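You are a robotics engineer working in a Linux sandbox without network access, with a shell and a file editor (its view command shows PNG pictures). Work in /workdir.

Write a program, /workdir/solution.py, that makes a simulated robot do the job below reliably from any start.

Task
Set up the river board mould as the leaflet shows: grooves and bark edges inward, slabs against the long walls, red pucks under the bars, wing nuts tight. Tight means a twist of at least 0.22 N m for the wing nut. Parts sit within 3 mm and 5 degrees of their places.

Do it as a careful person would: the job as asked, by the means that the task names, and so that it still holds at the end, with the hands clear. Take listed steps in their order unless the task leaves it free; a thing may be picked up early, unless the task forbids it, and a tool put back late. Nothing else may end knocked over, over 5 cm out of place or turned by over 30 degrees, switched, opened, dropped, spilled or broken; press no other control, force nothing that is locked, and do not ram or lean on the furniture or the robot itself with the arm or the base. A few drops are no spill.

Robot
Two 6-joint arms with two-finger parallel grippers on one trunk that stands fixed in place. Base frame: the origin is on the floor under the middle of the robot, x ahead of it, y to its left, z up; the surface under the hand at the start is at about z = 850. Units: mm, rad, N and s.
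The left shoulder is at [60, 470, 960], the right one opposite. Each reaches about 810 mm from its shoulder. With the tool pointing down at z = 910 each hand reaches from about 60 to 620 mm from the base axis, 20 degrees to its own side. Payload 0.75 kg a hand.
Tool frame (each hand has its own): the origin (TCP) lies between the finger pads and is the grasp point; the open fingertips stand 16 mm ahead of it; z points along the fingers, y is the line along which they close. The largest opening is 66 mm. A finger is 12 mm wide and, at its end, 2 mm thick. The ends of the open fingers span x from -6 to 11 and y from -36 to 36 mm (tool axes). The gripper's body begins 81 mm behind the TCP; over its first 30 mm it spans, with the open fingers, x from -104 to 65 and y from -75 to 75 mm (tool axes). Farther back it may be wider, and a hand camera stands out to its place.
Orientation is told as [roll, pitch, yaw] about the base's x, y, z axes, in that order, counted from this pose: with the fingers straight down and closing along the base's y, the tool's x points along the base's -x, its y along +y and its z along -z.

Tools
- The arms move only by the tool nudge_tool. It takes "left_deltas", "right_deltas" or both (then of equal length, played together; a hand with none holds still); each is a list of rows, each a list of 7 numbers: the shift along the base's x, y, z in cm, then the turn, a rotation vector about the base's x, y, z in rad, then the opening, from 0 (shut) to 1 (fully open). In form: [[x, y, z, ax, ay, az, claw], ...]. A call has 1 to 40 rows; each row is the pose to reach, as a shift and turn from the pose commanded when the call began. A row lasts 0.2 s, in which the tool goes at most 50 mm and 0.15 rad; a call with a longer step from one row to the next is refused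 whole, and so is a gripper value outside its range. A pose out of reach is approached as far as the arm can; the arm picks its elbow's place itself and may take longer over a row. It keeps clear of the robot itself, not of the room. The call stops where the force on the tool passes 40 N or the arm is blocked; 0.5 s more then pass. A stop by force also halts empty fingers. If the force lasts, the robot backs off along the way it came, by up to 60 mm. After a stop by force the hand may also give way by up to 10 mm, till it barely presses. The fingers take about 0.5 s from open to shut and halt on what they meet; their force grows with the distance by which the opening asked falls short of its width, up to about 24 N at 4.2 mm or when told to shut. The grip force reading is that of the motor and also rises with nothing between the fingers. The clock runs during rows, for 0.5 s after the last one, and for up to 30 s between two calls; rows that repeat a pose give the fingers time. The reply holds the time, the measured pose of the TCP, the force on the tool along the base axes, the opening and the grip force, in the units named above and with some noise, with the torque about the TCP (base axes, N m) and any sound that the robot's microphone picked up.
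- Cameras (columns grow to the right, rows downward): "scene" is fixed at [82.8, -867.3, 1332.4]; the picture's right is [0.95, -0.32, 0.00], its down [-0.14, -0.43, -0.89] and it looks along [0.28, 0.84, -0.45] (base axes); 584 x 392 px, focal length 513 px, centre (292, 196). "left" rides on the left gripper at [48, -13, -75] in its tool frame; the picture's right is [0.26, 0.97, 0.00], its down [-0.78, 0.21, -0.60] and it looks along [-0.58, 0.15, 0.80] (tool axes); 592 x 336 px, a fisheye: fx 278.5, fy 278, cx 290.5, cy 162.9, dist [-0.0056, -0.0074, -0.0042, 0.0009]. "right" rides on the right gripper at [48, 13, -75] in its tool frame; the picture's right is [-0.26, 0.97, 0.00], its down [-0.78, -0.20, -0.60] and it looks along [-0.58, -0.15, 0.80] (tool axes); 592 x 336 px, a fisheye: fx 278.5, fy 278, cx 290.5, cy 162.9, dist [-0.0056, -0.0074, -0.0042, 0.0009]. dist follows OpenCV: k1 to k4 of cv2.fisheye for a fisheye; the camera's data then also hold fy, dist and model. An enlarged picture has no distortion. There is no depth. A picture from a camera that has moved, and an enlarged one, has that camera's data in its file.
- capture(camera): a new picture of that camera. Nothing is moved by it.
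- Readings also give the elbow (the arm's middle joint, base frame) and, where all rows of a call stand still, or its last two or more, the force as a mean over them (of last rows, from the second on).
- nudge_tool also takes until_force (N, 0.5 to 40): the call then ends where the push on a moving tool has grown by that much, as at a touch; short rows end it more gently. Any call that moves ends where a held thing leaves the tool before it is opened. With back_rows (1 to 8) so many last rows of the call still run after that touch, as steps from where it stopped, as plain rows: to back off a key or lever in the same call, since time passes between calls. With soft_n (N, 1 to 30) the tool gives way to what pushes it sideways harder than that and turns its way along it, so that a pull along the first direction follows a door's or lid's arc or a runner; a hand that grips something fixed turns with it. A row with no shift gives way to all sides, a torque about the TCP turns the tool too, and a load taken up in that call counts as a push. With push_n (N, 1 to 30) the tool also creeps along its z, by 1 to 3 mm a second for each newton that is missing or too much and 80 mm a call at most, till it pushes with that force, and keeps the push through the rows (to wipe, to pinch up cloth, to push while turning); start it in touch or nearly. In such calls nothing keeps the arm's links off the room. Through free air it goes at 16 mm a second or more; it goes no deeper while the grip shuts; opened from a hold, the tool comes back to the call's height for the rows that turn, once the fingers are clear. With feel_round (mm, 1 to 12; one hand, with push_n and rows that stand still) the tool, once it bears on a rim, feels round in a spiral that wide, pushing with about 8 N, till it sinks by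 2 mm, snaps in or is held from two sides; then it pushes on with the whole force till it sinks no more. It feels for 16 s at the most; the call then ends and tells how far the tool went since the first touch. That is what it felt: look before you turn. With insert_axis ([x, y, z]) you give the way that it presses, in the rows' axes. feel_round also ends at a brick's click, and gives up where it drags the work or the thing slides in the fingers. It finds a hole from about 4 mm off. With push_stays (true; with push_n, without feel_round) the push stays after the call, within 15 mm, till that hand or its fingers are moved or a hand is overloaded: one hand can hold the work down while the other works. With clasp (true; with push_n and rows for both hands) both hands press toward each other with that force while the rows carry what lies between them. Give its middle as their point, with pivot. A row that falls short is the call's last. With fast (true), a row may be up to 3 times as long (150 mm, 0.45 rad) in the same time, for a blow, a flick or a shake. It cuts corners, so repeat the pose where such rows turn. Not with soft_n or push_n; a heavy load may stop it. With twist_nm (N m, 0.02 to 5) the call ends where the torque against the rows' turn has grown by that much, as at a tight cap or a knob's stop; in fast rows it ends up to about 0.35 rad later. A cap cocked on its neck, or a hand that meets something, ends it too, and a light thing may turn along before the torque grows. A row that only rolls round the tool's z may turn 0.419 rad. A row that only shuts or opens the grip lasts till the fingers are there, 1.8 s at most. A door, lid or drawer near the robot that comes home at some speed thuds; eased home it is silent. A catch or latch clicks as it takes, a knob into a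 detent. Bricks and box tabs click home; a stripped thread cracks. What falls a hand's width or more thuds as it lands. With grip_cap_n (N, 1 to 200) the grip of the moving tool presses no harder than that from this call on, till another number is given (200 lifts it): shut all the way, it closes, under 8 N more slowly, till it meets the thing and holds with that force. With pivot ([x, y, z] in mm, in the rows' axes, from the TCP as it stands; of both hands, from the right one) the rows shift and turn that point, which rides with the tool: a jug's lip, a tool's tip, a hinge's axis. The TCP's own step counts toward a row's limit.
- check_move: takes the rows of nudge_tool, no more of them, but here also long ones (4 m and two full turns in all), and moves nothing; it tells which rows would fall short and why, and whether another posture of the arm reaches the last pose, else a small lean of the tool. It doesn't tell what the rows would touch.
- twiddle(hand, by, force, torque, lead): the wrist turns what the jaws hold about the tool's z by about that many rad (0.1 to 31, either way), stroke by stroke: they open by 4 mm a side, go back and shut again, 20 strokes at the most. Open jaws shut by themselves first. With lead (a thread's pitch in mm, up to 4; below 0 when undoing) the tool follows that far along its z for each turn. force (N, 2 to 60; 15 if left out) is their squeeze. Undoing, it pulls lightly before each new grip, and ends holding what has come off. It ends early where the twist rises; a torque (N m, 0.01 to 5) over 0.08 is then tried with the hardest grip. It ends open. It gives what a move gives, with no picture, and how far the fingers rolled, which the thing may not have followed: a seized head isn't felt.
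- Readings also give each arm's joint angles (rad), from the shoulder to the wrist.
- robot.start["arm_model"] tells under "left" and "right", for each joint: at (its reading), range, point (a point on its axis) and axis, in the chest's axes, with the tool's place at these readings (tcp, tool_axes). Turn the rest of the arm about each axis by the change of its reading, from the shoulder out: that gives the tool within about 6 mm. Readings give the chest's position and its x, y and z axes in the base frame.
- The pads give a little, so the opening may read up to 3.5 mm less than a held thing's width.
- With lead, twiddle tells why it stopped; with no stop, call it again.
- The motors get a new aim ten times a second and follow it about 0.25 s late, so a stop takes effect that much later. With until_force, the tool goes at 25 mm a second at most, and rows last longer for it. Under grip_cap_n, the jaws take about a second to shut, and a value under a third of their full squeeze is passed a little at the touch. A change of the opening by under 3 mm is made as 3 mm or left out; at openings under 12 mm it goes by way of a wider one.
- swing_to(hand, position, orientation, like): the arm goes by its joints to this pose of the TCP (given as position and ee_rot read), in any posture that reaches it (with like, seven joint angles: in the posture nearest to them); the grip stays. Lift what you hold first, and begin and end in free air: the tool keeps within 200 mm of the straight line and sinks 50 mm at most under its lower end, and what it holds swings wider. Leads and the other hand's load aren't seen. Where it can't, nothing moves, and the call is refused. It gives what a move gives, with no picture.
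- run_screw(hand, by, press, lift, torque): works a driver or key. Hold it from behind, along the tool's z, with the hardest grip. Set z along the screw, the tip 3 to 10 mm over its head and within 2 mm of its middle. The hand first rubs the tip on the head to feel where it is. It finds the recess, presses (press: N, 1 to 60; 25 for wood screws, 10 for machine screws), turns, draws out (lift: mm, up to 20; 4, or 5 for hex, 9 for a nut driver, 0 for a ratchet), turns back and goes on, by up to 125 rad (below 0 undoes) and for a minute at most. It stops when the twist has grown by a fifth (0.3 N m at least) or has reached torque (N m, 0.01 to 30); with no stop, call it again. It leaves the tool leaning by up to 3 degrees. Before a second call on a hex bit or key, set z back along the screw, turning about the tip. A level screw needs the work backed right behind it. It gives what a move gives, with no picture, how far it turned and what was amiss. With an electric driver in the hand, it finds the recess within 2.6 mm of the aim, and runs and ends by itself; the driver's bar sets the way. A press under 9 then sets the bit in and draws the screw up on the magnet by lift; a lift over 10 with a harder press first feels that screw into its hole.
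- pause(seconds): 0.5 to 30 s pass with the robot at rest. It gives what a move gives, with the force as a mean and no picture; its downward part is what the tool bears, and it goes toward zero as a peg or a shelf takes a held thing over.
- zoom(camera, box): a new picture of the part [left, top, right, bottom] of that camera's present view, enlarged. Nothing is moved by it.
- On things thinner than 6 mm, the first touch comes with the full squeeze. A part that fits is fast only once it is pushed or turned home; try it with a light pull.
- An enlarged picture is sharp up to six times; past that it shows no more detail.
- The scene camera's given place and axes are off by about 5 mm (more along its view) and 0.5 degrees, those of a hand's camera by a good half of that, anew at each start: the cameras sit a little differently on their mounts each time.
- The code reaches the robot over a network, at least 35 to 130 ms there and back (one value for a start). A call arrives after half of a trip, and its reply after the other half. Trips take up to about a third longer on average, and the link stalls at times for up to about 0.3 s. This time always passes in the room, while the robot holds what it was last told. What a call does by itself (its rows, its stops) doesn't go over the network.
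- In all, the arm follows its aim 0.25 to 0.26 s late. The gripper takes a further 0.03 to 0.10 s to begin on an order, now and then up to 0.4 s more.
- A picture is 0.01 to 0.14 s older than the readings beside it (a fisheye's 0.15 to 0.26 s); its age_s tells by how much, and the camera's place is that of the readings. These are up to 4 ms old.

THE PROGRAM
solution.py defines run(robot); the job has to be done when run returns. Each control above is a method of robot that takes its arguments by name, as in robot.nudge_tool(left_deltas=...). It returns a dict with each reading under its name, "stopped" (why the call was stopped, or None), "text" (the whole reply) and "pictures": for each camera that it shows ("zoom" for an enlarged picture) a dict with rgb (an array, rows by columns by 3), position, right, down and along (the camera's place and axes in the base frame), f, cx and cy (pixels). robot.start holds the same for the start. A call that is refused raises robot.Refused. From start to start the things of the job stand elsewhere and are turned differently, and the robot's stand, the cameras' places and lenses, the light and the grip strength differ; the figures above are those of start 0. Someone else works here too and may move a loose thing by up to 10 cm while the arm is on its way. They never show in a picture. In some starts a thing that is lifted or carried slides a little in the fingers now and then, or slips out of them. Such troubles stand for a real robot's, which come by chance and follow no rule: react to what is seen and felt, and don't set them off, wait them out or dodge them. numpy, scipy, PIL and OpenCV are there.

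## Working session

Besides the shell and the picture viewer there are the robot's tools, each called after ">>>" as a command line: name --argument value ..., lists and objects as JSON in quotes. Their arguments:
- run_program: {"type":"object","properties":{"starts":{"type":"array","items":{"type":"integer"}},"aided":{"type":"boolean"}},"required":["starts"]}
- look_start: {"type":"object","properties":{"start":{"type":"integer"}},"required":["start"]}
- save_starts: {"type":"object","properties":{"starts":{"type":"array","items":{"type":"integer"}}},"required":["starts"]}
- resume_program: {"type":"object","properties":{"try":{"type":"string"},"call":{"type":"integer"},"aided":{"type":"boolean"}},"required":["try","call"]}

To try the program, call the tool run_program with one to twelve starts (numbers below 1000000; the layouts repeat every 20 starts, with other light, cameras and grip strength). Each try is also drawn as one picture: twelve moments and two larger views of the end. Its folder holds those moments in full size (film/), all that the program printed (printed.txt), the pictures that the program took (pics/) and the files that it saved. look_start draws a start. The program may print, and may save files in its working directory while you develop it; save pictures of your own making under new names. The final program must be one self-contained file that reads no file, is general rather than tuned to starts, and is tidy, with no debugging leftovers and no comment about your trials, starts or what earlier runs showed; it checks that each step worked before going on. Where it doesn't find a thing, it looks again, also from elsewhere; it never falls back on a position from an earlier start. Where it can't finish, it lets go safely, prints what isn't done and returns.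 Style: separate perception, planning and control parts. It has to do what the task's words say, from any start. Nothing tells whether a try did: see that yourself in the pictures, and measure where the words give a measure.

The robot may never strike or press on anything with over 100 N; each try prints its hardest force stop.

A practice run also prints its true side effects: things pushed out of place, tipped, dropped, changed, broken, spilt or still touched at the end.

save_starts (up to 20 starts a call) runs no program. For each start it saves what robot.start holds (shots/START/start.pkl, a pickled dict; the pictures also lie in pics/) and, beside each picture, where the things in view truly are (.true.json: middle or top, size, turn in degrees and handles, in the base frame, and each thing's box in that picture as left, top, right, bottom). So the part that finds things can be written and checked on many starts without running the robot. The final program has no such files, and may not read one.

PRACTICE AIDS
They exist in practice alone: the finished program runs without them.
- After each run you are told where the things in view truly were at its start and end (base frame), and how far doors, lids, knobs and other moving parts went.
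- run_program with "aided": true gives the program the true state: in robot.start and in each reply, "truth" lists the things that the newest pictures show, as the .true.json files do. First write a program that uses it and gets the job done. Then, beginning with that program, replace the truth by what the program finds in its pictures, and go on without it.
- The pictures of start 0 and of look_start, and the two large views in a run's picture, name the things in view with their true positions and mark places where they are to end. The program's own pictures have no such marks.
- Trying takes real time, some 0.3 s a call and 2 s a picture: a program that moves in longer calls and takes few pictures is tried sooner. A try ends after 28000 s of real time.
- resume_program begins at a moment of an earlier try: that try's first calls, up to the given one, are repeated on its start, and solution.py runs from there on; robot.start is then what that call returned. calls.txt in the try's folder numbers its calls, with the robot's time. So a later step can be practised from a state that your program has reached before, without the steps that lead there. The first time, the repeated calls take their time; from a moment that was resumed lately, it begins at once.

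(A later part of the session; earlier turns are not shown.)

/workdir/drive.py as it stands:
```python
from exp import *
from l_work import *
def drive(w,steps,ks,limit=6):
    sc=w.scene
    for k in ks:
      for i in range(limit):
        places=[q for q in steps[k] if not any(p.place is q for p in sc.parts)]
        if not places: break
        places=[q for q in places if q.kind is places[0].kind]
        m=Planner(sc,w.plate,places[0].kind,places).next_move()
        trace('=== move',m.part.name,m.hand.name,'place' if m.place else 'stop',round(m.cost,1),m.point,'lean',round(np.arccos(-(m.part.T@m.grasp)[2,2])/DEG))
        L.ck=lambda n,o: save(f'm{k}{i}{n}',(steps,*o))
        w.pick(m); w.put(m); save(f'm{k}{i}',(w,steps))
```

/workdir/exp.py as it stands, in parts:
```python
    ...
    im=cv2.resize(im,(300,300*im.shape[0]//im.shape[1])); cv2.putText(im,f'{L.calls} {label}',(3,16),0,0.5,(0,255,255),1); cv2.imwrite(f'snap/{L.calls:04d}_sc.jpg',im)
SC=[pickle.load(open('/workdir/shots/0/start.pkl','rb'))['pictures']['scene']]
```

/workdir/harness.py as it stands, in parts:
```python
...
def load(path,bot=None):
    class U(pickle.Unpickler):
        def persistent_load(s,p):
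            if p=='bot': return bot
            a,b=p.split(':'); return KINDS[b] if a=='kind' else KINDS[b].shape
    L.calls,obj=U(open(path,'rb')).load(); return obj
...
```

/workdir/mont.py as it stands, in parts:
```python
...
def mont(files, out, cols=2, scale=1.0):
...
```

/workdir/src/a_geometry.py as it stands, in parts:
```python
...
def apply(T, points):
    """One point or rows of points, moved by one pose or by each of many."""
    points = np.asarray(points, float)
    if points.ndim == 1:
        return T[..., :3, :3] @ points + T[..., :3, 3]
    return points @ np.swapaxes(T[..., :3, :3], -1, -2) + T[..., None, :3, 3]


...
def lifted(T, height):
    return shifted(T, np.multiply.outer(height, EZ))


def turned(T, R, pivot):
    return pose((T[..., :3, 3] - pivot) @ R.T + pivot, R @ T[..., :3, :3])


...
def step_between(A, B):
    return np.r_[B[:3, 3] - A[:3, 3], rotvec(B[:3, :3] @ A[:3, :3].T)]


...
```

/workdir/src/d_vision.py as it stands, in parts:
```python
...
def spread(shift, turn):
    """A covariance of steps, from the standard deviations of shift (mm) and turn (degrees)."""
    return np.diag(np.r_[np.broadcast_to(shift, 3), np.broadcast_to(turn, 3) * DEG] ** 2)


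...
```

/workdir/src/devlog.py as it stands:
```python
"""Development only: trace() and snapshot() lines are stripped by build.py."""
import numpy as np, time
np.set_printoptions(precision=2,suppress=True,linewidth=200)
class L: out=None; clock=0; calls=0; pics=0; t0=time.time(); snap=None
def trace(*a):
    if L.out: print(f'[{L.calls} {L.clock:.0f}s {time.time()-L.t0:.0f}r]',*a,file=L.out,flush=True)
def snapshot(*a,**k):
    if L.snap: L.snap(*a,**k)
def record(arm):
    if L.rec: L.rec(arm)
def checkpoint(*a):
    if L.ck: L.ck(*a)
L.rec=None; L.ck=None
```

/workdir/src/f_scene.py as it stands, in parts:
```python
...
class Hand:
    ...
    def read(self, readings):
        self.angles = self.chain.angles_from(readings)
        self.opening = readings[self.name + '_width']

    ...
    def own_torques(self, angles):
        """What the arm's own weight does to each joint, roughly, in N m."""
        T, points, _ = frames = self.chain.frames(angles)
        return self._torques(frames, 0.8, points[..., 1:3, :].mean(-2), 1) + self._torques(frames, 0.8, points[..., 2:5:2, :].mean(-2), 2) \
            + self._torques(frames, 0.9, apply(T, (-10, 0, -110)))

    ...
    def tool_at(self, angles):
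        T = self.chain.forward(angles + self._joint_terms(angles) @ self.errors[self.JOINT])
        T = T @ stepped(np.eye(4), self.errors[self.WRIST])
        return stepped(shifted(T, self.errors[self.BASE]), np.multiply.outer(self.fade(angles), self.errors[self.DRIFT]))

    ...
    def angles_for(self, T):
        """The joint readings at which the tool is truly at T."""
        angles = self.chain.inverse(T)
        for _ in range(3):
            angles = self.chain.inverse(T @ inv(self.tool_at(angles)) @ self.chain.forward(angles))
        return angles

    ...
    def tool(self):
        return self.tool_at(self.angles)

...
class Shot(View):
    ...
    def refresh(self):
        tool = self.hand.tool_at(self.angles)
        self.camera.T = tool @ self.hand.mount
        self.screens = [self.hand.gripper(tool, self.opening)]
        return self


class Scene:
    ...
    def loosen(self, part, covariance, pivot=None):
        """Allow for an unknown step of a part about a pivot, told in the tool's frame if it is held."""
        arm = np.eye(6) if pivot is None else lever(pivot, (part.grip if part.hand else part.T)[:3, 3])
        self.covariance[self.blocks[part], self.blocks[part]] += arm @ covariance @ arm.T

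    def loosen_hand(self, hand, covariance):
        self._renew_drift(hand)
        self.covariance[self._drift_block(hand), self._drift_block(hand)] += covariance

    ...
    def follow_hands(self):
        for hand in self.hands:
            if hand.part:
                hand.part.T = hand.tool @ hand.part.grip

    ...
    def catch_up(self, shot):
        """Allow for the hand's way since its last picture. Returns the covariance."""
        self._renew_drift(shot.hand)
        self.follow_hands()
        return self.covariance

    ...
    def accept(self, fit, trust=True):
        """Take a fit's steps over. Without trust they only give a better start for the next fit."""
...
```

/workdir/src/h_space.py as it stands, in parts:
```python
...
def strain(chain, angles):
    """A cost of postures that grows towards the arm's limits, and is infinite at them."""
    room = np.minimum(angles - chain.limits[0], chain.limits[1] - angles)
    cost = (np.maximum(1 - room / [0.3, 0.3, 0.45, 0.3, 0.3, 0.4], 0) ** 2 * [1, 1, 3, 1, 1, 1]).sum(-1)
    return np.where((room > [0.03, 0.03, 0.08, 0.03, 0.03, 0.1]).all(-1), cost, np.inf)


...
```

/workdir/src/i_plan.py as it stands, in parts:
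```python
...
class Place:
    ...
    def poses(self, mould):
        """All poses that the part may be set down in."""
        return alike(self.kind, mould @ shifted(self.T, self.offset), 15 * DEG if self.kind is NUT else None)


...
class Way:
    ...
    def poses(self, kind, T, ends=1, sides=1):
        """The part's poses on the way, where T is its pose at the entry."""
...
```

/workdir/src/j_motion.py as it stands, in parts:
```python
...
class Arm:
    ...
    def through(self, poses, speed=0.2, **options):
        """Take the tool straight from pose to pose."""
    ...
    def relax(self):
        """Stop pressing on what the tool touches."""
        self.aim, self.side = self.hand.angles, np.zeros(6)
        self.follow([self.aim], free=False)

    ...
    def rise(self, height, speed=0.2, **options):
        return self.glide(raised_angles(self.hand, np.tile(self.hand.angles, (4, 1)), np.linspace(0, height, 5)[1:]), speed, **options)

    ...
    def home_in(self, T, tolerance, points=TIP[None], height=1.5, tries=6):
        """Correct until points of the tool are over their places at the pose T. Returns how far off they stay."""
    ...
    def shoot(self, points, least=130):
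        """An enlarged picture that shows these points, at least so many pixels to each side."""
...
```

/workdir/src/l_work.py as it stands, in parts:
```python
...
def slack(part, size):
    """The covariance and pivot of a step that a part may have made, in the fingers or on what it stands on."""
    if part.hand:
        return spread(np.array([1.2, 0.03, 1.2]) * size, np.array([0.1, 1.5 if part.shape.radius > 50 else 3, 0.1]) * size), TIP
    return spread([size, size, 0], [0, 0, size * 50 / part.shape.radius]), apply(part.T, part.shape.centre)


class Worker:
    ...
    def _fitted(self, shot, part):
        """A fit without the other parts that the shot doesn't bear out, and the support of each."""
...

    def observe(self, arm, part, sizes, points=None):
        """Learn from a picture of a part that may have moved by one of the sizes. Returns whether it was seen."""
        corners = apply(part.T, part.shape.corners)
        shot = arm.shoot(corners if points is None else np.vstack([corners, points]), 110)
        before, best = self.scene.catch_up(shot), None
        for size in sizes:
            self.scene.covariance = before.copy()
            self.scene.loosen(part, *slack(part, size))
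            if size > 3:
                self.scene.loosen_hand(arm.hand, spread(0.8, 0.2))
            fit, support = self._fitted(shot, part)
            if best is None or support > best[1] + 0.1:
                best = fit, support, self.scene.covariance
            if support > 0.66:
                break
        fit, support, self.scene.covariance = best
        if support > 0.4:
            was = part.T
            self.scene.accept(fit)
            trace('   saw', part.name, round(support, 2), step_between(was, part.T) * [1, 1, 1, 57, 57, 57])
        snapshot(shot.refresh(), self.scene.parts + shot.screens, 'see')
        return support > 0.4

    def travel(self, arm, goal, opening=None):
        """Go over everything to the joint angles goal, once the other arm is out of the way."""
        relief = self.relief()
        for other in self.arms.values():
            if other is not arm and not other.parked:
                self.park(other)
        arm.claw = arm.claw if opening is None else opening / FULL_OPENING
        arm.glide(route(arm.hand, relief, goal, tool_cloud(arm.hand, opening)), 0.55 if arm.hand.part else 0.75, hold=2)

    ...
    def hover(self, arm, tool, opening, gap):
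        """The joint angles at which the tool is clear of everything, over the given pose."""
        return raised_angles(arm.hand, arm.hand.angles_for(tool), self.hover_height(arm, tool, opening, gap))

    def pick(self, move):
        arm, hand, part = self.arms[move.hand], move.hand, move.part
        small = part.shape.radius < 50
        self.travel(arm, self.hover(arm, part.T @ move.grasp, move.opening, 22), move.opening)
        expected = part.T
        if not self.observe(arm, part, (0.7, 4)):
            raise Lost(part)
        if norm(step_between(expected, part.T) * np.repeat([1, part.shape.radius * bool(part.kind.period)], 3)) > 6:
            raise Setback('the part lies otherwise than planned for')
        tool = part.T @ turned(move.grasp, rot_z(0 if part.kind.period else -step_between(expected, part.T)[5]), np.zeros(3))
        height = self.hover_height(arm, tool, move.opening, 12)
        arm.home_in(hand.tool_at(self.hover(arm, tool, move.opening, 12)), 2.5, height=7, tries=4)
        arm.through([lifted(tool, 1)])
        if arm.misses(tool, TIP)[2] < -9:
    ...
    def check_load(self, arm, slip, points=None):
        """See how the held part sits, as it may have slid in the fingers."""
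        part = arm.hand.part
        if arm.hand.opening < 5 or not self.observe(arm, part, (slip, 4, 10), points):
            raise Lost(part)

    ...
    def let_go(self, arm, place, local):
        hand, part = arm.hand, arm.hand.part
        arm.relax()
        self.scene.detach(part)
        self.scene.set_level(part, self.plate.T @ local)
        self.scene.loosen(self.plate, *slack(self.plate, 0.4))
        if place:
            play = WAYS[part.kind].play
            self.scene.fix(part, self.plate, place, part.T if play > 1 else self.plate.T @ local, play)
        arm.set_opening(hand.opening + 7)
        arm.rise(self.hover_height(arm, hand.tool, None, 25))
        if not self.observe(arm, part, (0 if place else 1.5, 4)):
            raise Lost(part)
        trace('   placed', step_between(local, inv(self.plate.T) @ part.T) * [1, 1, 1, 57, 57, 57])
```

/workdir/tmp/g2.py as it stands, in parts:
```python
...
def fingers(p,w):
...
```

View /workdir/tmp/a.png

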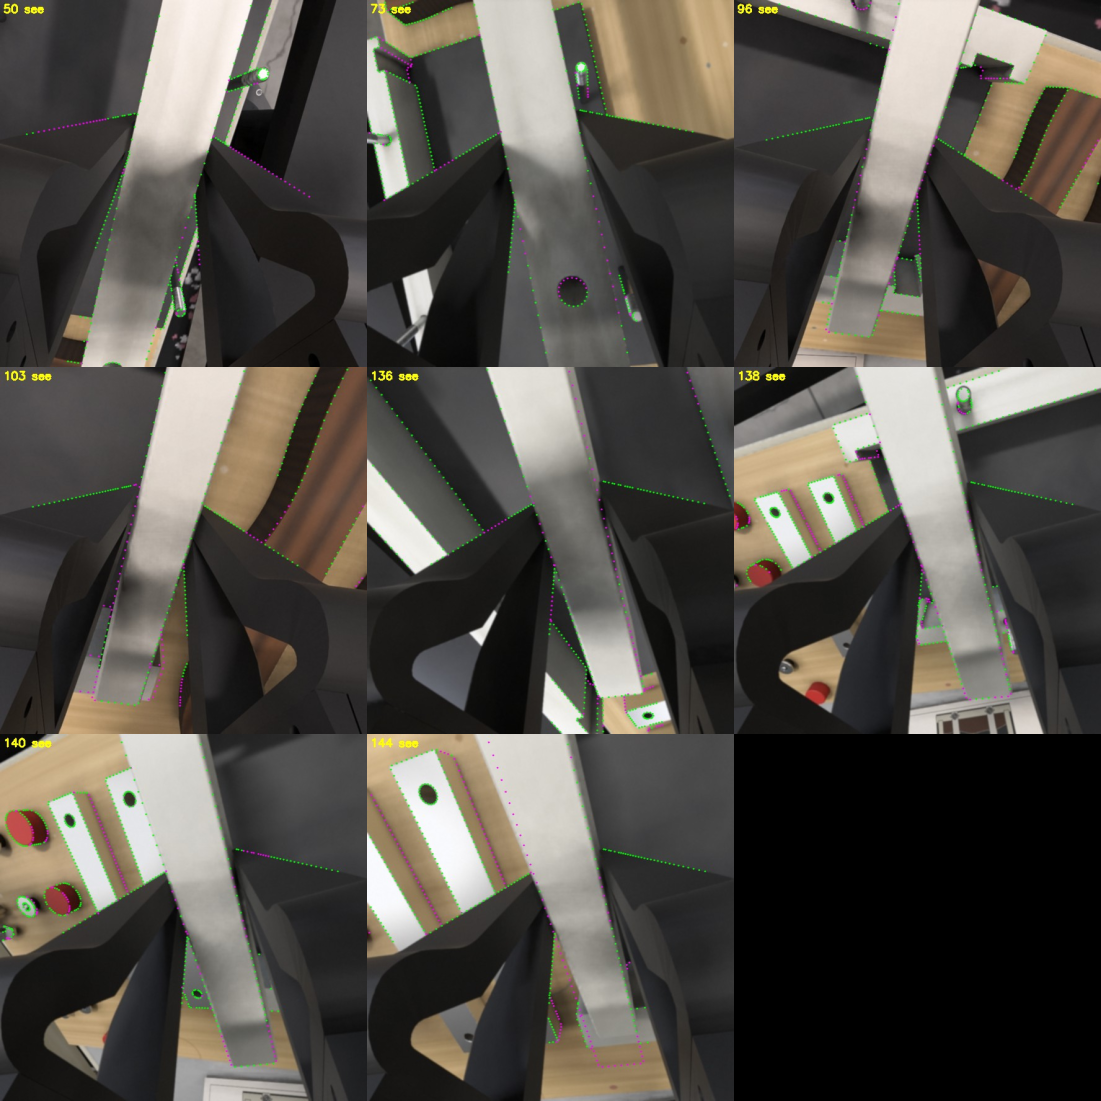

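```bash
cd /workdir; python3 - <<'E'
p='src/l_work.py'; s=open(p).read()
a=s.index("    def observe("); b=s.index("    def travel(")
s=s[:a]+'''    def observe(self, arm, part, size, points=None):
        """Learn from a picture of a part that may have moved by about size mm. Where that doesn't
        fit, wider steps are tried, and turns in the fingers. Returns whether the part was seen."""
        corners = apply(part.T, part.shape.corners)
        shot = arm.shoot(corners if points is None else np.vstack([corners, points]), 110)
        before, grip, was, best = self.scene.catch_up(shot), part.grip, part.T, None
        swings = np.array([7, -7, 14, -14] if part.hand else []) * (1 if part.shape.radius > 50 else 2)
        for size, swing in [(size, 0), (4, 0), *((4, swing) for swing in swings)]:
            self.scene.covariance = before.copy()
            part.grip = turned(grip, rot(EY * swing * DEG), TIP) if part.hand else None
            self.scene.loosen(part, *slack(part, size))
            if size > 3:
                self.scene.loosen_hand(arm.hand, spread(0.8, 0.2))
            fit, support = self._fitted(shot, part)
            if best is None or support > best[1] + 0.1:
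                best = fit, support, self.scene.covariance, part.grip
            if best[1] > (0.55 if swing or size > 3 else 0.66):
                break
        fit, support, self.scene.covariance, part.grip = best
        self.scene.follow_hands()
        if support > 0.4:
            self.scene.accept(fit)
            trace('   saw', part.name, round(support, 2), step_between(was, part.T) * [1, 1, 1, 57, 57, 57])
        snapshot(shot.refresh(), self.scene.parts + shot.screens, 'see')
        return support > 0.4

'''+s[b:]
s=s.replace("self.observe(arm, part, (0.7, 4))","self.observe(arm, part, 0.7)").replace("self.observe(arm, part, (slip, 4, 10), points)","self.observe(arm, part, slip, points)").replace("self.observe(arm, part, (0 if place else 1.5, 4))","self.observe(arm, part, 0 if place else 1.5)")
open(p,'w').write(s)
E
cat > solution.py <<'E'
import sys; sys.path.insert(0,'/workdir')
from drive import *
def run(robot):
    robot=Bot(robot); steps,w,m,local=load('/workdir/runs/026_start0/m12over.ck',robot)
    arm=w.arms[m.hand]; hand=m.hand; part=m.part; place=m.place; way=WAYS[END]
    entry=lambda: lifted(w.plate.T@local,place.entry)
    tools=lambda signs: way.poses(END,entry(),*signs)@inv(part.grip)
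    def rep(signs,l):
        E=entry(); a=E[:3,0]*signs[0]; b=np.cross(EZ,a)*signs[1]; M=np.array([a,b,EZ])
        k=way.keys[::-signs[0]]; d=(apply(part.T,k)-apply(E,k))@M.T
        trace('REP',l,'lead',d[0],'trail',d[1],'F',M@arm.reply[hand.name+'_force'])
    choices=sorted(itertools.product((1,-1),repeat=2),key=lambda s: strain(hand.chain,hand.angles_for(tools(s)[0])))
    trace(choices,entry()[:3,0],hand.tool[:3,0])
    for signs in choices[:3]:
        arm.through([hand.tool_at(w.hover(arm,tools(signs)[0],None,6)),lifted(tools(signs)[0],2)]); w.check_load(arm,0.3)
        arm.home_in(tools(signs)[0],way.tolerance,apply(part.grip,way.keys),tries=8); rep(signs,signs)
        T=tools(signs)
        for i in range(1,7):
            arm.through([T[i]],0.06,free=False,hold=1); w.check_load(arm,0.7); rep(signs,way.rows[i])
        arm.relax(); arm.rise(35); w.check_load(arm,1)
E
```

```text
(no output)
```

>>> resume_program --try "026_start0" --call 138

```text
start 0: the program ran to its end; ended at 359 s after 56 calls; force stops 0; side effects: rm end1 is still touched; picture: runs/027_start0/film.png
truly, at the start (base frame, mm): long mould wall middle [527.0, 10.0, 882.0], turned -96.0 degrees; end wall middle [379.0, 487.0, 882.0], turned -62.0 degrees; clamp bar middle [390.0, -199.0, 870.0], turned -96.0 degrees; long mould wall middle [586.0, 4.0, 882.0], turned 84.0 degrees; end wall middle [566.0, 546.0, 876.0], turned -59.0 degrees; clamp bar middle [384.0, -259.0, 870.0], turned -96.0 degrees; walnut slab middle [455.0, 250.0, 874.0], turned 174.0 degrees; ash slab middle [465.0, 341.0, 874.0], turned 174.0 degrees; pressure puck middle [283.0, -309.0, 869.0], turned -96.0 degrees; wide washer middle [278.0, -361.0, 871.0], turned -96.0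 degrees; pressure puck middle [353.0, -316.0, 869.0], turned -96.0 degrees; wide washer middle [347.0, -368.0, 871.0], turned -96.0 degrees; pressure puck middle [433.0, -328.0, 869.0], turned 84.0 degrees; wide washer middle [417.0, -375.0, 871.0], turned -96.0 degrees; pressure puck middle [546.0, -366.0, 869.0], turned -24.0 degrees; wide washer middle [487.0, -383.0, 871.0], turned -96.0 degrees
truly, at the end (base frame, mm): long mould wall middle [290.0, 33.0, 899.0], turned -97.0 degrees; end wall middle [394.0, 174.0, 899.0], turned 84.0 degrees; clamp bar middle [390.0, -199.0, 870.0], turned -96.0 degrees; long mould wall middle [464.0, 15.0, 899.0], turned 84.0 degrees; end wall middle [358.0, -126.0, 959.0], turned -96.0 degrees; clamp bar middle [384.0, -259.0, 870.0], turned -96.0 degrees; walnut slab middle [455.0, 250.0, 874.0], turned 174.0 degrees; ash slab middle [465.0, 341.0, 874.0], turned 174.0 degrees; pressure puck middle [283.0, -309.0, 869.0], turned -96.0 degrees; wide washer middle [278.0, -361.0, 871.0], turned -96.0 degrees; pressure puck middle [353.0, -316.0, 869.0], turned -96.0 degrees; wide washer middle [347.0, -368.0, 871.0], turned -96.0 degrees; pressure puck middle [433.0, -328.0, 869.0], turned 84.0 degrees; wide washer middle [417.0, -376.0, 871.0], turned -96.0 degrees; pressure puck middle [546.0, -366.0, 869.0], turned -24.0 degrees; wide washer middle [487.0, -383.0, 871.0], turned -96.0 degrees
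```

```bash
cd /workdir; ./lg "" "home \| fit \|saw"
```

```text
/workdir/runs/027_start0
[138 0s] [(1, 1), (1, -1), (-1, 1), (-1, -1)] [0.99 -0.11 0.] [-0.96 0.11 0.26]
[143 288s] REP (1, 1) lead [-2.83 -2.61 7.08] trail [-2.77 -2.43 11.53] F [4.32 5.69 0.7]
[145 290s] REP [-2.5 -3. -6. 1.5 12.] lead [-2.52 -2.5 -4.97] trail [-2.49 -2.45 -1.56] F [2.74 3.51 3.7]
[147 292s] REP [3.5 -3. -6. 1.5 12.] lead [2.52 -4.34 -6.5] trail [2.6 -4.8 -1.59] F [-4.99 -5.06 -0.8]
[149 294s] REP [2. -3. -8. -0.5 12.] lead [3.6 -3.04 -7.38] trail [3.61 -2.71 -8.96] F [7.07 8.19 0.4]
[151 296s] REP [0.5 4. -10. 0. 12.] lead [2.45 -1.38 -7.28] trail [2.45 -0.85 -7.42] F [-5.32 -13.34 -1.5]
[153 301s] REP [0. 1.5 -15. 0. 5.] lead [3.37 -0.81 -13.41] trail [3.37 -0.25 -13.9] F [6.69 5.14 0.9]
[155 305s] REP [0. 0. -20. 0. 0.] lead [2.5 -0.04 -20.68] trail [2.51 0.7 -21.86] F [6.7 6.95 -0.7]
[162 315s] REP (1, -1) lead [-1.97 -3. 6.37] trail [-1.92 -2.69 10.08] F [4.04 -3.65 0.5]
[164 317s] REP [-2.5 -3. -6. 1.5 12.] lead [-2.25 -3.29 -3.66] trail [-2.23 -2.72 -0.75] F [0.46 -1.36 0.9]
[166 319s] REP [3.5 -3. -6. 1.5 12.] lead [1.65 -0.62 -7.1] trail [1.72 -0.38 -2.61] F [-5.81 5.85 -3.4]
[168 321s] REP [2. -3. -8. -0.5 12.] lead [3.09 -2.38 -6.21] trail [3.1 -2.82 -7.92] F [7.07 -6.28 -0.6]
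[170 323s] REP [0.5 4. -10. 0. 12.] lead [2.73 0.7 -6.5] trail [2.74 -0.42 -8.34] F [8.12 -10.62 -0.2]
[172 328s] REP [0. 1.5 -15. 0. 5.] lead [2.5 1.38 -11.45] trail [2.5 0.63 -12.77] F [-1.14 2.53 -0.9]
[174 331s] REP [0. 0. -20. 0. 0.] lead [2.38 2.54 -19.92] trail [2.39 1.32 -19.69] F [-3. 5.85 -2.6]
[179 339s] REP (-1, 1) lead [-2.87 -3.97 6.69] trail [-2.79 -3.4 11.65] F [1.8 2. -3.2]
[181 341s] REP [-2.5 -3. -6. 1.5 12.] lead [-3.61 -4.39 -2.93] trail [-3.52 -3.79 2.62] F [-1.21 -0.93 1.9]
[183 343s] REP [3.5 -3. -6. 1.5 12.] lead [-2.64 -4.21 -5.94] trail [-2.52 -1.67 -0.11] F [-9.12 -6. -0.6]
[185 345s] REP [2. -3. -8. -0.5 12.] lead [-2.35 -0.63 -5.31] trail [-2.33 0.94 -3.81] F [2.08 3.14 -3.1]
[187 347s] REP [0.5 4. -10. 0. 12.] lead [-2.76 0.03 -6.53] trail [-2.74 1.47 -4.29] F [-8.96 -12.22 -1.5]
[189 352s] REP [0. 1.5 -15. 0. 5.] lead [-2.64 0.8 -11.58] trail [-2.63 1.81 -10.1] F [0.74 1.59 -1.1]
[191 355s] REP [0. 0. -20. 0. 0.] lead [-2.48 1.82 -18.28] trail [-2.47 2.75 -17.11] F [2.25 5.27 -2.1]
```

```bash
cd /workdir; python3 - <<'E'
import json,glob
seen={}
for f in glob.glob('shots/*/pics/*.true.json'):
    d=json.load(open(f)); d=d if isinstance(d,list) else d.get('things',d)
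    for t in d: seen.setdefault(t['name'],set()).add(str(t.get('size')))
for k,v in seen.items(): print(k,sorted(v)[:4])
E
rm -f tmp/a.png; python3 - <<'E'
import cv2,glob
f=sorted(glob.glob('/workdir/runs/026_start0/pics/*zoom.png')); print([x[-12:] for x in f[-12:]])
a=cv2.imread(f[-3]); b=cv2.imread(f[-2]); print(a.shape)
import sys; sys.path.insert(0,'/workdir'); from mont import mont
mont([a[:330,130:460],a[-330:,150:480]],'/workdir/tmp/a.png',2,1.9)
E
```

```text
long mould wall ['[340.0, 25.0, 40.0]']
end wall ['[20.0, 162.0, 40.0]']
clamp bar ['[28.0, 210.0, 16.0]']
walnut slab ['[278.0, 55.0, 25.0]']
ash slab ['[278.0, 57.0, 25.0]']
pressure puck ['[30.0, 30.0, 15.0]']
wide washer ['[24.0, 23.0, 2.0]']
['130_zoom.png', '136_zoom.png', '139_zoom.png', '144_zoom.png', '148_zoom.png', '150_zoom.png', '158_zoom.png', '161_zoom.png', '167_zoom.png', '169_zoom.png', '172_zoom.png', '176_zoom.png']
(592, 592, 3)
```

View /workdir/tmp/a.png

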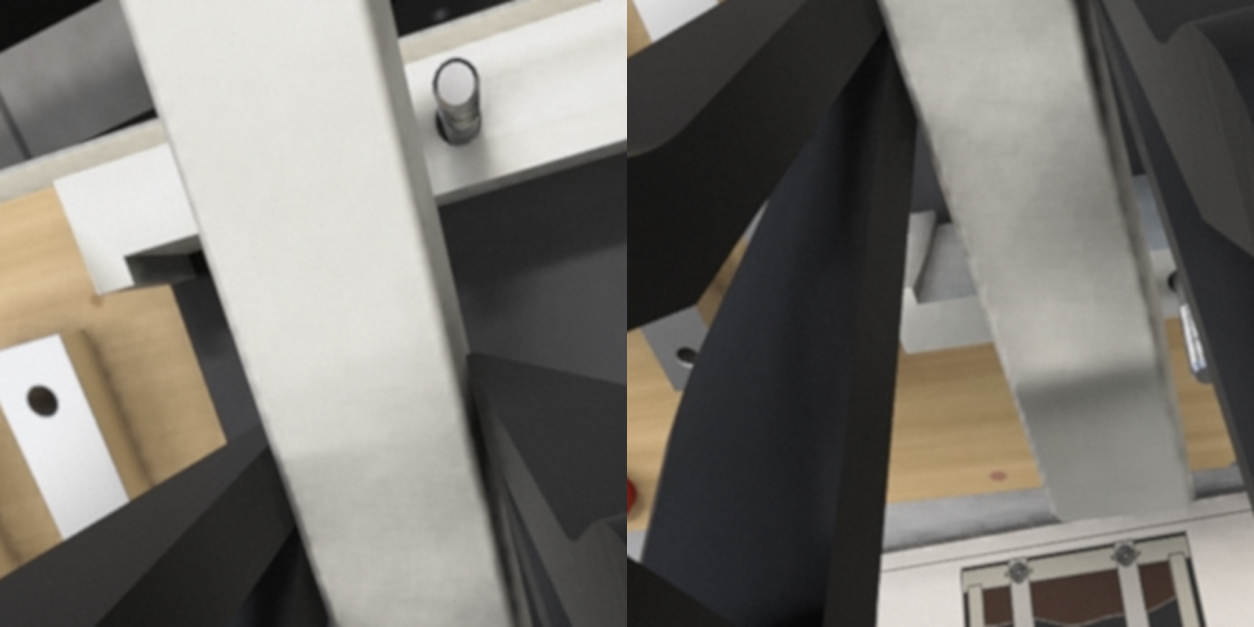

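```bash
cd /workdir; cat > tmp/b4.py <<'E'
import sys; sys.path.insert(0,'/workdir')
from exp import *
np.set_printoptions(precision=1,suppress=True,linewidth=220)
start=pickle.load(open('/workdir/shots/0/start.pkl','rb')); sc=Scene(start)
d=np.loadtxt(sys.argv[1]); log=open(sys.argv[1].replace('rec','log')).read()
import re
free={int(m) for m in re.findall(r'\[(\d+) \d+s \d+r\] +home [1-9]',log)}|{int(m)-1 for m in re.findall(r'\[(\d+) \d+s \d+r\] CHECKPOINT m\d+over',log)}
for r in d:
    if int(r[0]) in free:
        h=sc.hands[int(r[2])]; c,a=r[3:9],r[9:15]
        print(int(r[0]),int(r[2]),'resid',(c-a+h.own_torques(a)*OWN_SAG)*1e3,'load',np.round(r[27:33],2).tolist())
E
python3 tmp/b4.py runs/026_start0/rec.txt
```

```text
44 0 resid [ -0.4  13.6 -15.7   6.1   9.2 -13.2] load [0.0, 0.0, 0.0, 0.0, 0.0, 0.0]
49 0 resid [  4.2 -13.  -15.1   1.9  13.6  -0.5] load [0.0, 1.67, 1.12, 0.17, 0.17, 0.0]
53 0 resid [ -0.1 -19.   -5.4   3.    5.5  -7.2] load [0.0, 1.54, 1.11, 0.17, 0.16, 0.0]
54 0 resid [  0.4 -18.3  -7.5   4.8   5.7  -9.5] load [0.0, 1.54, 1.1, 0.16, 0.16, 0.0]
67 1 resid [  2.3  22.6 -22.8  -6.8  10.4  14. ] load [0.0, 0.0, 0.0, 0.0, 0.0, 0.0]
72 1 resid [  0.4 -23.9  -3.4   4.3   4.5   4.8] load [0.0, 2.1, 1.36, -0.28, 0.41, -0.0]
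76 1 resid [  1.4 -15.7 -12.4   2.    8.    9.8] load [0.0, 1.98, 1.34, -0.33, 0.33, -0.0]
77 1 resid [  0.7  -8.1 -10.2   1.1   5.3   7.4] load [0.0, 1.97, 1.33, -0.33, 0.33, -0.0]
78 1 resid [  0.6  -7.6 -14.6   0.4   8.5  10. ] load [0.0, 1.97, 1.33, -0.33, 0.32, -0.0]
95 0 resid [-1.6  0.3 -4.9 -3.2  0.8 -3.4] load [0.0, 0.52, 0.3, 0.06, -0.05, -0.0]
99 0 resid [-0.9  6.9 -8.2  4.4  2.   0.5] load [0.0, 0.53, 0.28, 0.01, -0.07, -0.0]
100 0 resid [-0.5  7.5 -7.5  3.1  0.9 -4.2] load [0.0, 0.53, 0.28, 0.01, -0.07, -0.0]
101 0 resid [ 0.1  8.9 -8.8  1.1  4.7  1.9] load [0.0, 0.53, 0.28, 0.01, -0.07, -0.0]
112 0 resid [  3.6   9.3 -12.9  -0.8  12.9   2. ] load [0.0, 0.0, 0.0, 0.0, 0.0, 0.0]
118 0 resid [-0.1 -1.   1.3  4.5  2.1 -1.9] load [0.0, 0.64, 0.39, 0.07, 0.03, -0.0]
122 0 resid [ -1.7   3.3  -8.5   2.1   4.4 -10. ] load [0.0, 0.64, 0.38, 0.07, 0.03, -0.0]
132 1 resid [-4.1 13.9 -8.6  4.3  6.3 -6.2] load [0.0, 0.0, 0.0, 0.0, 0.0, 0.0]
137 1 resid [  0.1  -9.5 -11.6   0.4   6.6   1.6] load [0.0, 0.57, 0.33, -0.06, -0.03, -0.0]
141 1 resid [ 0.9  7.4 -2.7 -2.9  0.3  1.4] load [0.0, 0.55, 0.28, -0.02, -0.07, -0.0]
142 1 resid [ 0.7  3.8 -3.2 -3.5  1.3  3. ] load [0.0, 0.55, 0.28, -0.02, -0.07, -0.0]
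```

```bash
cd /workdir && ls && wc -l src/*.py && cat solution.py drive.py exp.py harness.py lg
```

```text
__pycache__
ba.py
dev.py
drive.py
exp.py
harness.py
lg
mont.py
pics
runs
shots
solution.py
src
start0
tmp
viz.py
   104 src/a_geometry.py
   179 src/b_shapes.py
   157 src/c_parts.py
   277 src/d_vision.py
    13 src/devlog.py
   100 src/e_arm.py
   259 src/f_scene.py
   248 src/g_search.py
   126 src/h_space.py
   288 src/i_plan.py
   170 src/j_motion.py
    62 src/k_survey.py
   211 src/l_work.py
  2194 total
import sys; sys.path.insert(0,'/workdir')
from drive import *
def run(robot):
    robot=Bot(robot); steps,w,m,local=load('/workdir/runs/026_start0/m12over.ck',robot)
    arm=w.arms[m.hand]; hand=m.hand; part=m.part; place=m.place; way=WAYS[END]
    entry=lambda: lifted(w.plate.T@local,place.entry)
    tools=lambda signs: way.poses(END,entry(),*signs)@inv(part.grip)
    def rep(signs,l):
        E=entry(); a=E[:3,0]*signs[0]; b=np.cross(EZ,a)*signs[1]; M=np.array([a,b,EZ])
        k=way.keys[::-signs[0]]; d=(apply(part.T,k)-apply(E,k))@M.T
        trace('REP',l,'lead',d[0],'trail',d[1],'F',M@arm.reply[hand.name+'_force'])
    choices=sorted(itertools.product((1,-1),repeat=2),key=lambda s: strain(hand.chain,hand.angles_for(tools(s)[0])))
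    trace(choices,entry()[:3,0],hand.tool[:3,0])
    for signs in choices[:3]:
        arm.through([hand.tool_at(w.hover(arm,tools(signs)[0],None,6)),lifted(tools(signs)[0],2)]); w.check_load(arm,0.3)
        arm.home_in(tools(signs)[0],way.tolerance,apply(part.grip,way.keys),tries=8); rep(signs,signs)
        T=tools(signs)
        for i in range(1,7):
            arm.through([T[i]],0.06,free=False,hold=1); w.check_load(arm,0.7); rep(signs,way.rows[i])
        arm.relax(); arm.rise(35); w.check_load(arm,1)
from exp import *
from l_work import *
def drive(w,steps,ks,limit=6):
    sc=w.scene
    for k in ks:
      for i in range(limit):
        places=[q for q in steps[k] if not any(p.place is q for p in sc.parts)]
        if not places: break
        places=[q for q in places if q.kind is places[0].kind]
        m=Planner(sc,w.plate,places[0].kind,places).next_move()
        trace('=== move',m.part.name,m.hand.name,'place' if m.place else 'stop',round(m.cost,1),m.point,'lean',round(np.arccos(-(m.part.T@m.grasp)[2,2])/DEG))
        L.ck=lambda n,o: save(f'm{k}{i}{n}',(steps,*o))
        w.pick(m); w.put(m); save(f'm{k}{i}',(w,steps))
from harness import *
from k_survey import *
def grasp(point,closing,approach):
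    z=unit(approach); y=unit(np.array(closing)-z*np.dot(closing,z)); R=np.c_[np.cross(y,z),y,z]
    return pose(np.array(point)-R@TIP,R)
def look(a,points,label,least=120,parts=None):
    s=a.shoot(points,least); f=learn(a.scene,s,parts,fingers=True,least=0.3); s.refresh(); snapshot(s,a.scene.parts+s.screens,label); return s
def state(a,label=''):
    r=a.reply; n=a.hand.name; trace(label,'tip',apply(a.hand.tool,TIP),'w',r[n+'_width'],'ff',r[n+'_finger_force'],'F',r[n+'_force'],'M',r[n+'_moment'],'lead',(a.command-a.hand.angles-a.bias)*1e3)
def pp(p): return f'{p.name} {p.at} yaw {heading(p.T[:3,0])/DEG:.1f} z {p.T[:3,2]/DEG}'
def hover(a,T,h=60,op=None):
    if op: a.claw=op/66
    up=shifted(a.hand.tool,[0,0,max(0,1010-a.hand.tool[2,3])]); path=[a.hand.angles_for(up)] if a.chain.room(a.hand.angles_for(up))>0 else []
    a.glide(path+[a.hand.angles_for(shifted(T,[0,0,h+30])),a.hand.angles_for(shifted(T,[0,0,h]))],hold=2)
def resume(robot,path):
    robot=Bot(robot); sv=load('/workdir/runs/'+path,robot)
    for a in sv.arms:
        a.hand.read(robot.start)
        if path.startswith('022'): a.bias=np.zeros(6); a.resync()
    return robot,sv,sv.scene
def dip(a,mm,label=''):
    tip=apply(a.hand.tool,TIP); r=norm((tip-a.chain.shoulder)[:2]); a.follow([a.aim+[0,mm/r,0,0,0,0]],free=False); state(a,label+f' dip {mm}')
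def scene_zoom(robot,pt,label,half=22):
    p=SC[0]; d=np.array(pt)-p['position']; u=p['cx']+p['f']*(d@p['right'])/(d@p['along']); v=p['cy']+p['f']*(d@p['down'])/(d@p['along'])
    im=robot.zoom(camera='scene',box=[u-half,v-half,u+half,v+half])['pictures']['zoom']['rgb'][...,::-1].copy()
    im=cv2.resize(im,(300,300*im.shape[0]//im.shape[1])); cv2.putText(im,f'{L.calls} {label}',(3,16),0,0.5,(0,255,255),1); cv2.imwrite(f'snap/{L.calls:04d}_sc.jpg',im)
SC=[pickle.load(open('/workdir/shots/0/start.pkl','rb'))['pictures']['scene']]
"""Development harness: logging, call counting, checkpoints."""
import sys,os,time,pickle,copyreg,io,glob
sys.path[:0]=['/workdir','/workdir/src']
import devlog; from devlog import L,trace
import c_parts, numpy as np, cv2
KINDS={k.name:k for k in vars(c_parts).values() if isinstance(k,c_parts.Kind)}
class Bot:
    def __init__(s,robot):
        s.r=robot; s.start=robot.start; s.Refused=robot.Refused; s.last=robot.start
        L.out=open('log.txt','w'); L.t0=time.time(); L.snap=snap; L.rec=rec; L.ck=save; os.makedirs('snap',exist_ok=True)
    def __getattr__(s,name):
        f=getattr(s.r,name)
        def call(**k):
            r=f(**k); L.calls+=1; L.clock=r.get('clock',L.clock); s.last=r
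            if name=='zoom': L.pics+=1
            if r.get('stopped'): trace('STOPPED',name,r['stopped'])
            t=r.get('text','')
            for w in ('sound','heard','thud','click','crack'):
                if w in t: trace('SOUND',[l for l in t.split('\n') if w in l][0][:200]); break
            return r
        return call
class P(pickle.Pickler):
    def persistent_id(s,o):
        if isinstance(o,Bot): return 'bot'
        if isinstance(o,c_parts.Kind) and o.name in KINDS: return 'kind:'+o.name
        for k in KINDS.values():
            if o is k.shape: return 'shape:'+k.name
    def reducer_override(s,o):
        if isinstance(o,np.ndarray) and o.ndim==3 and o.shape[0]>300 and o.dtype==np.float32:
            return (unpack,(cv2.imencode('.png',np.clip(o*256,0,65535).astype(np.uint16))[1].tobytes(),))
        return NotImplemented
def unpack(b): return cv2.imdecode(np.frombuffer(b,np.uint8),-1).astype(np.float32)/256
def save(name,obj):
    with open(f'{name}.ck','wb') as f: P(f).dump((L.calls,obj))
    trace('CHECKPOINT',name,'call',L.calls)
def load(path,bot=None):
    class U(pickle.Unpickler):
        def persistent_load(s,p):
            if p=='bot': return bot
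            a,b=p.split(':'); return KINDS[b] if a=='kind' else KINDS[b].shape
    L.calls,obj=U(open(path,'rb')).load(); return obj
def snap(shot,bodies,label='',others=()):
    from viz import draw
    im=draw(shot,list(bodies),list(others),label=f'{L.calls} {label}')
    cv2.imwrite(f'snap/{L.calls:04d}_{label.replace(" ","_")}.jpg',im,[cv2.IMWRITE_JPEG_QUALITY,90])
def rec(a):
    n=a.hand.name; r=a.reply
    with open('rec.txt','a') as f: print(L.calls,L.clock,int(n=='right'),*np.r_[a.command,a.hand.angles,a.bias,r[n+'_force'],r[n+'_moment'],a.hand.load_torques(a.hand.angles)*a.bearing].round(5),file=f)
#!/bin/bash
# show the log of the newest (or given) run, compactly
d=${1:-$(ls -d /workdir/runs/*|tail -1)}; echo $d
grep -v "${2:-NOPE}" $d/log.txt | sed 's/  */ /g; s/\[ /[/g; s/ \]/]/g; s/ [0-9]*r\]/]/; s/long wall/LW/g; s/end wall/EW/g; s/wing nut/nut/g; s/ slab//g' | tr -d "'" | cut -c1-200
```

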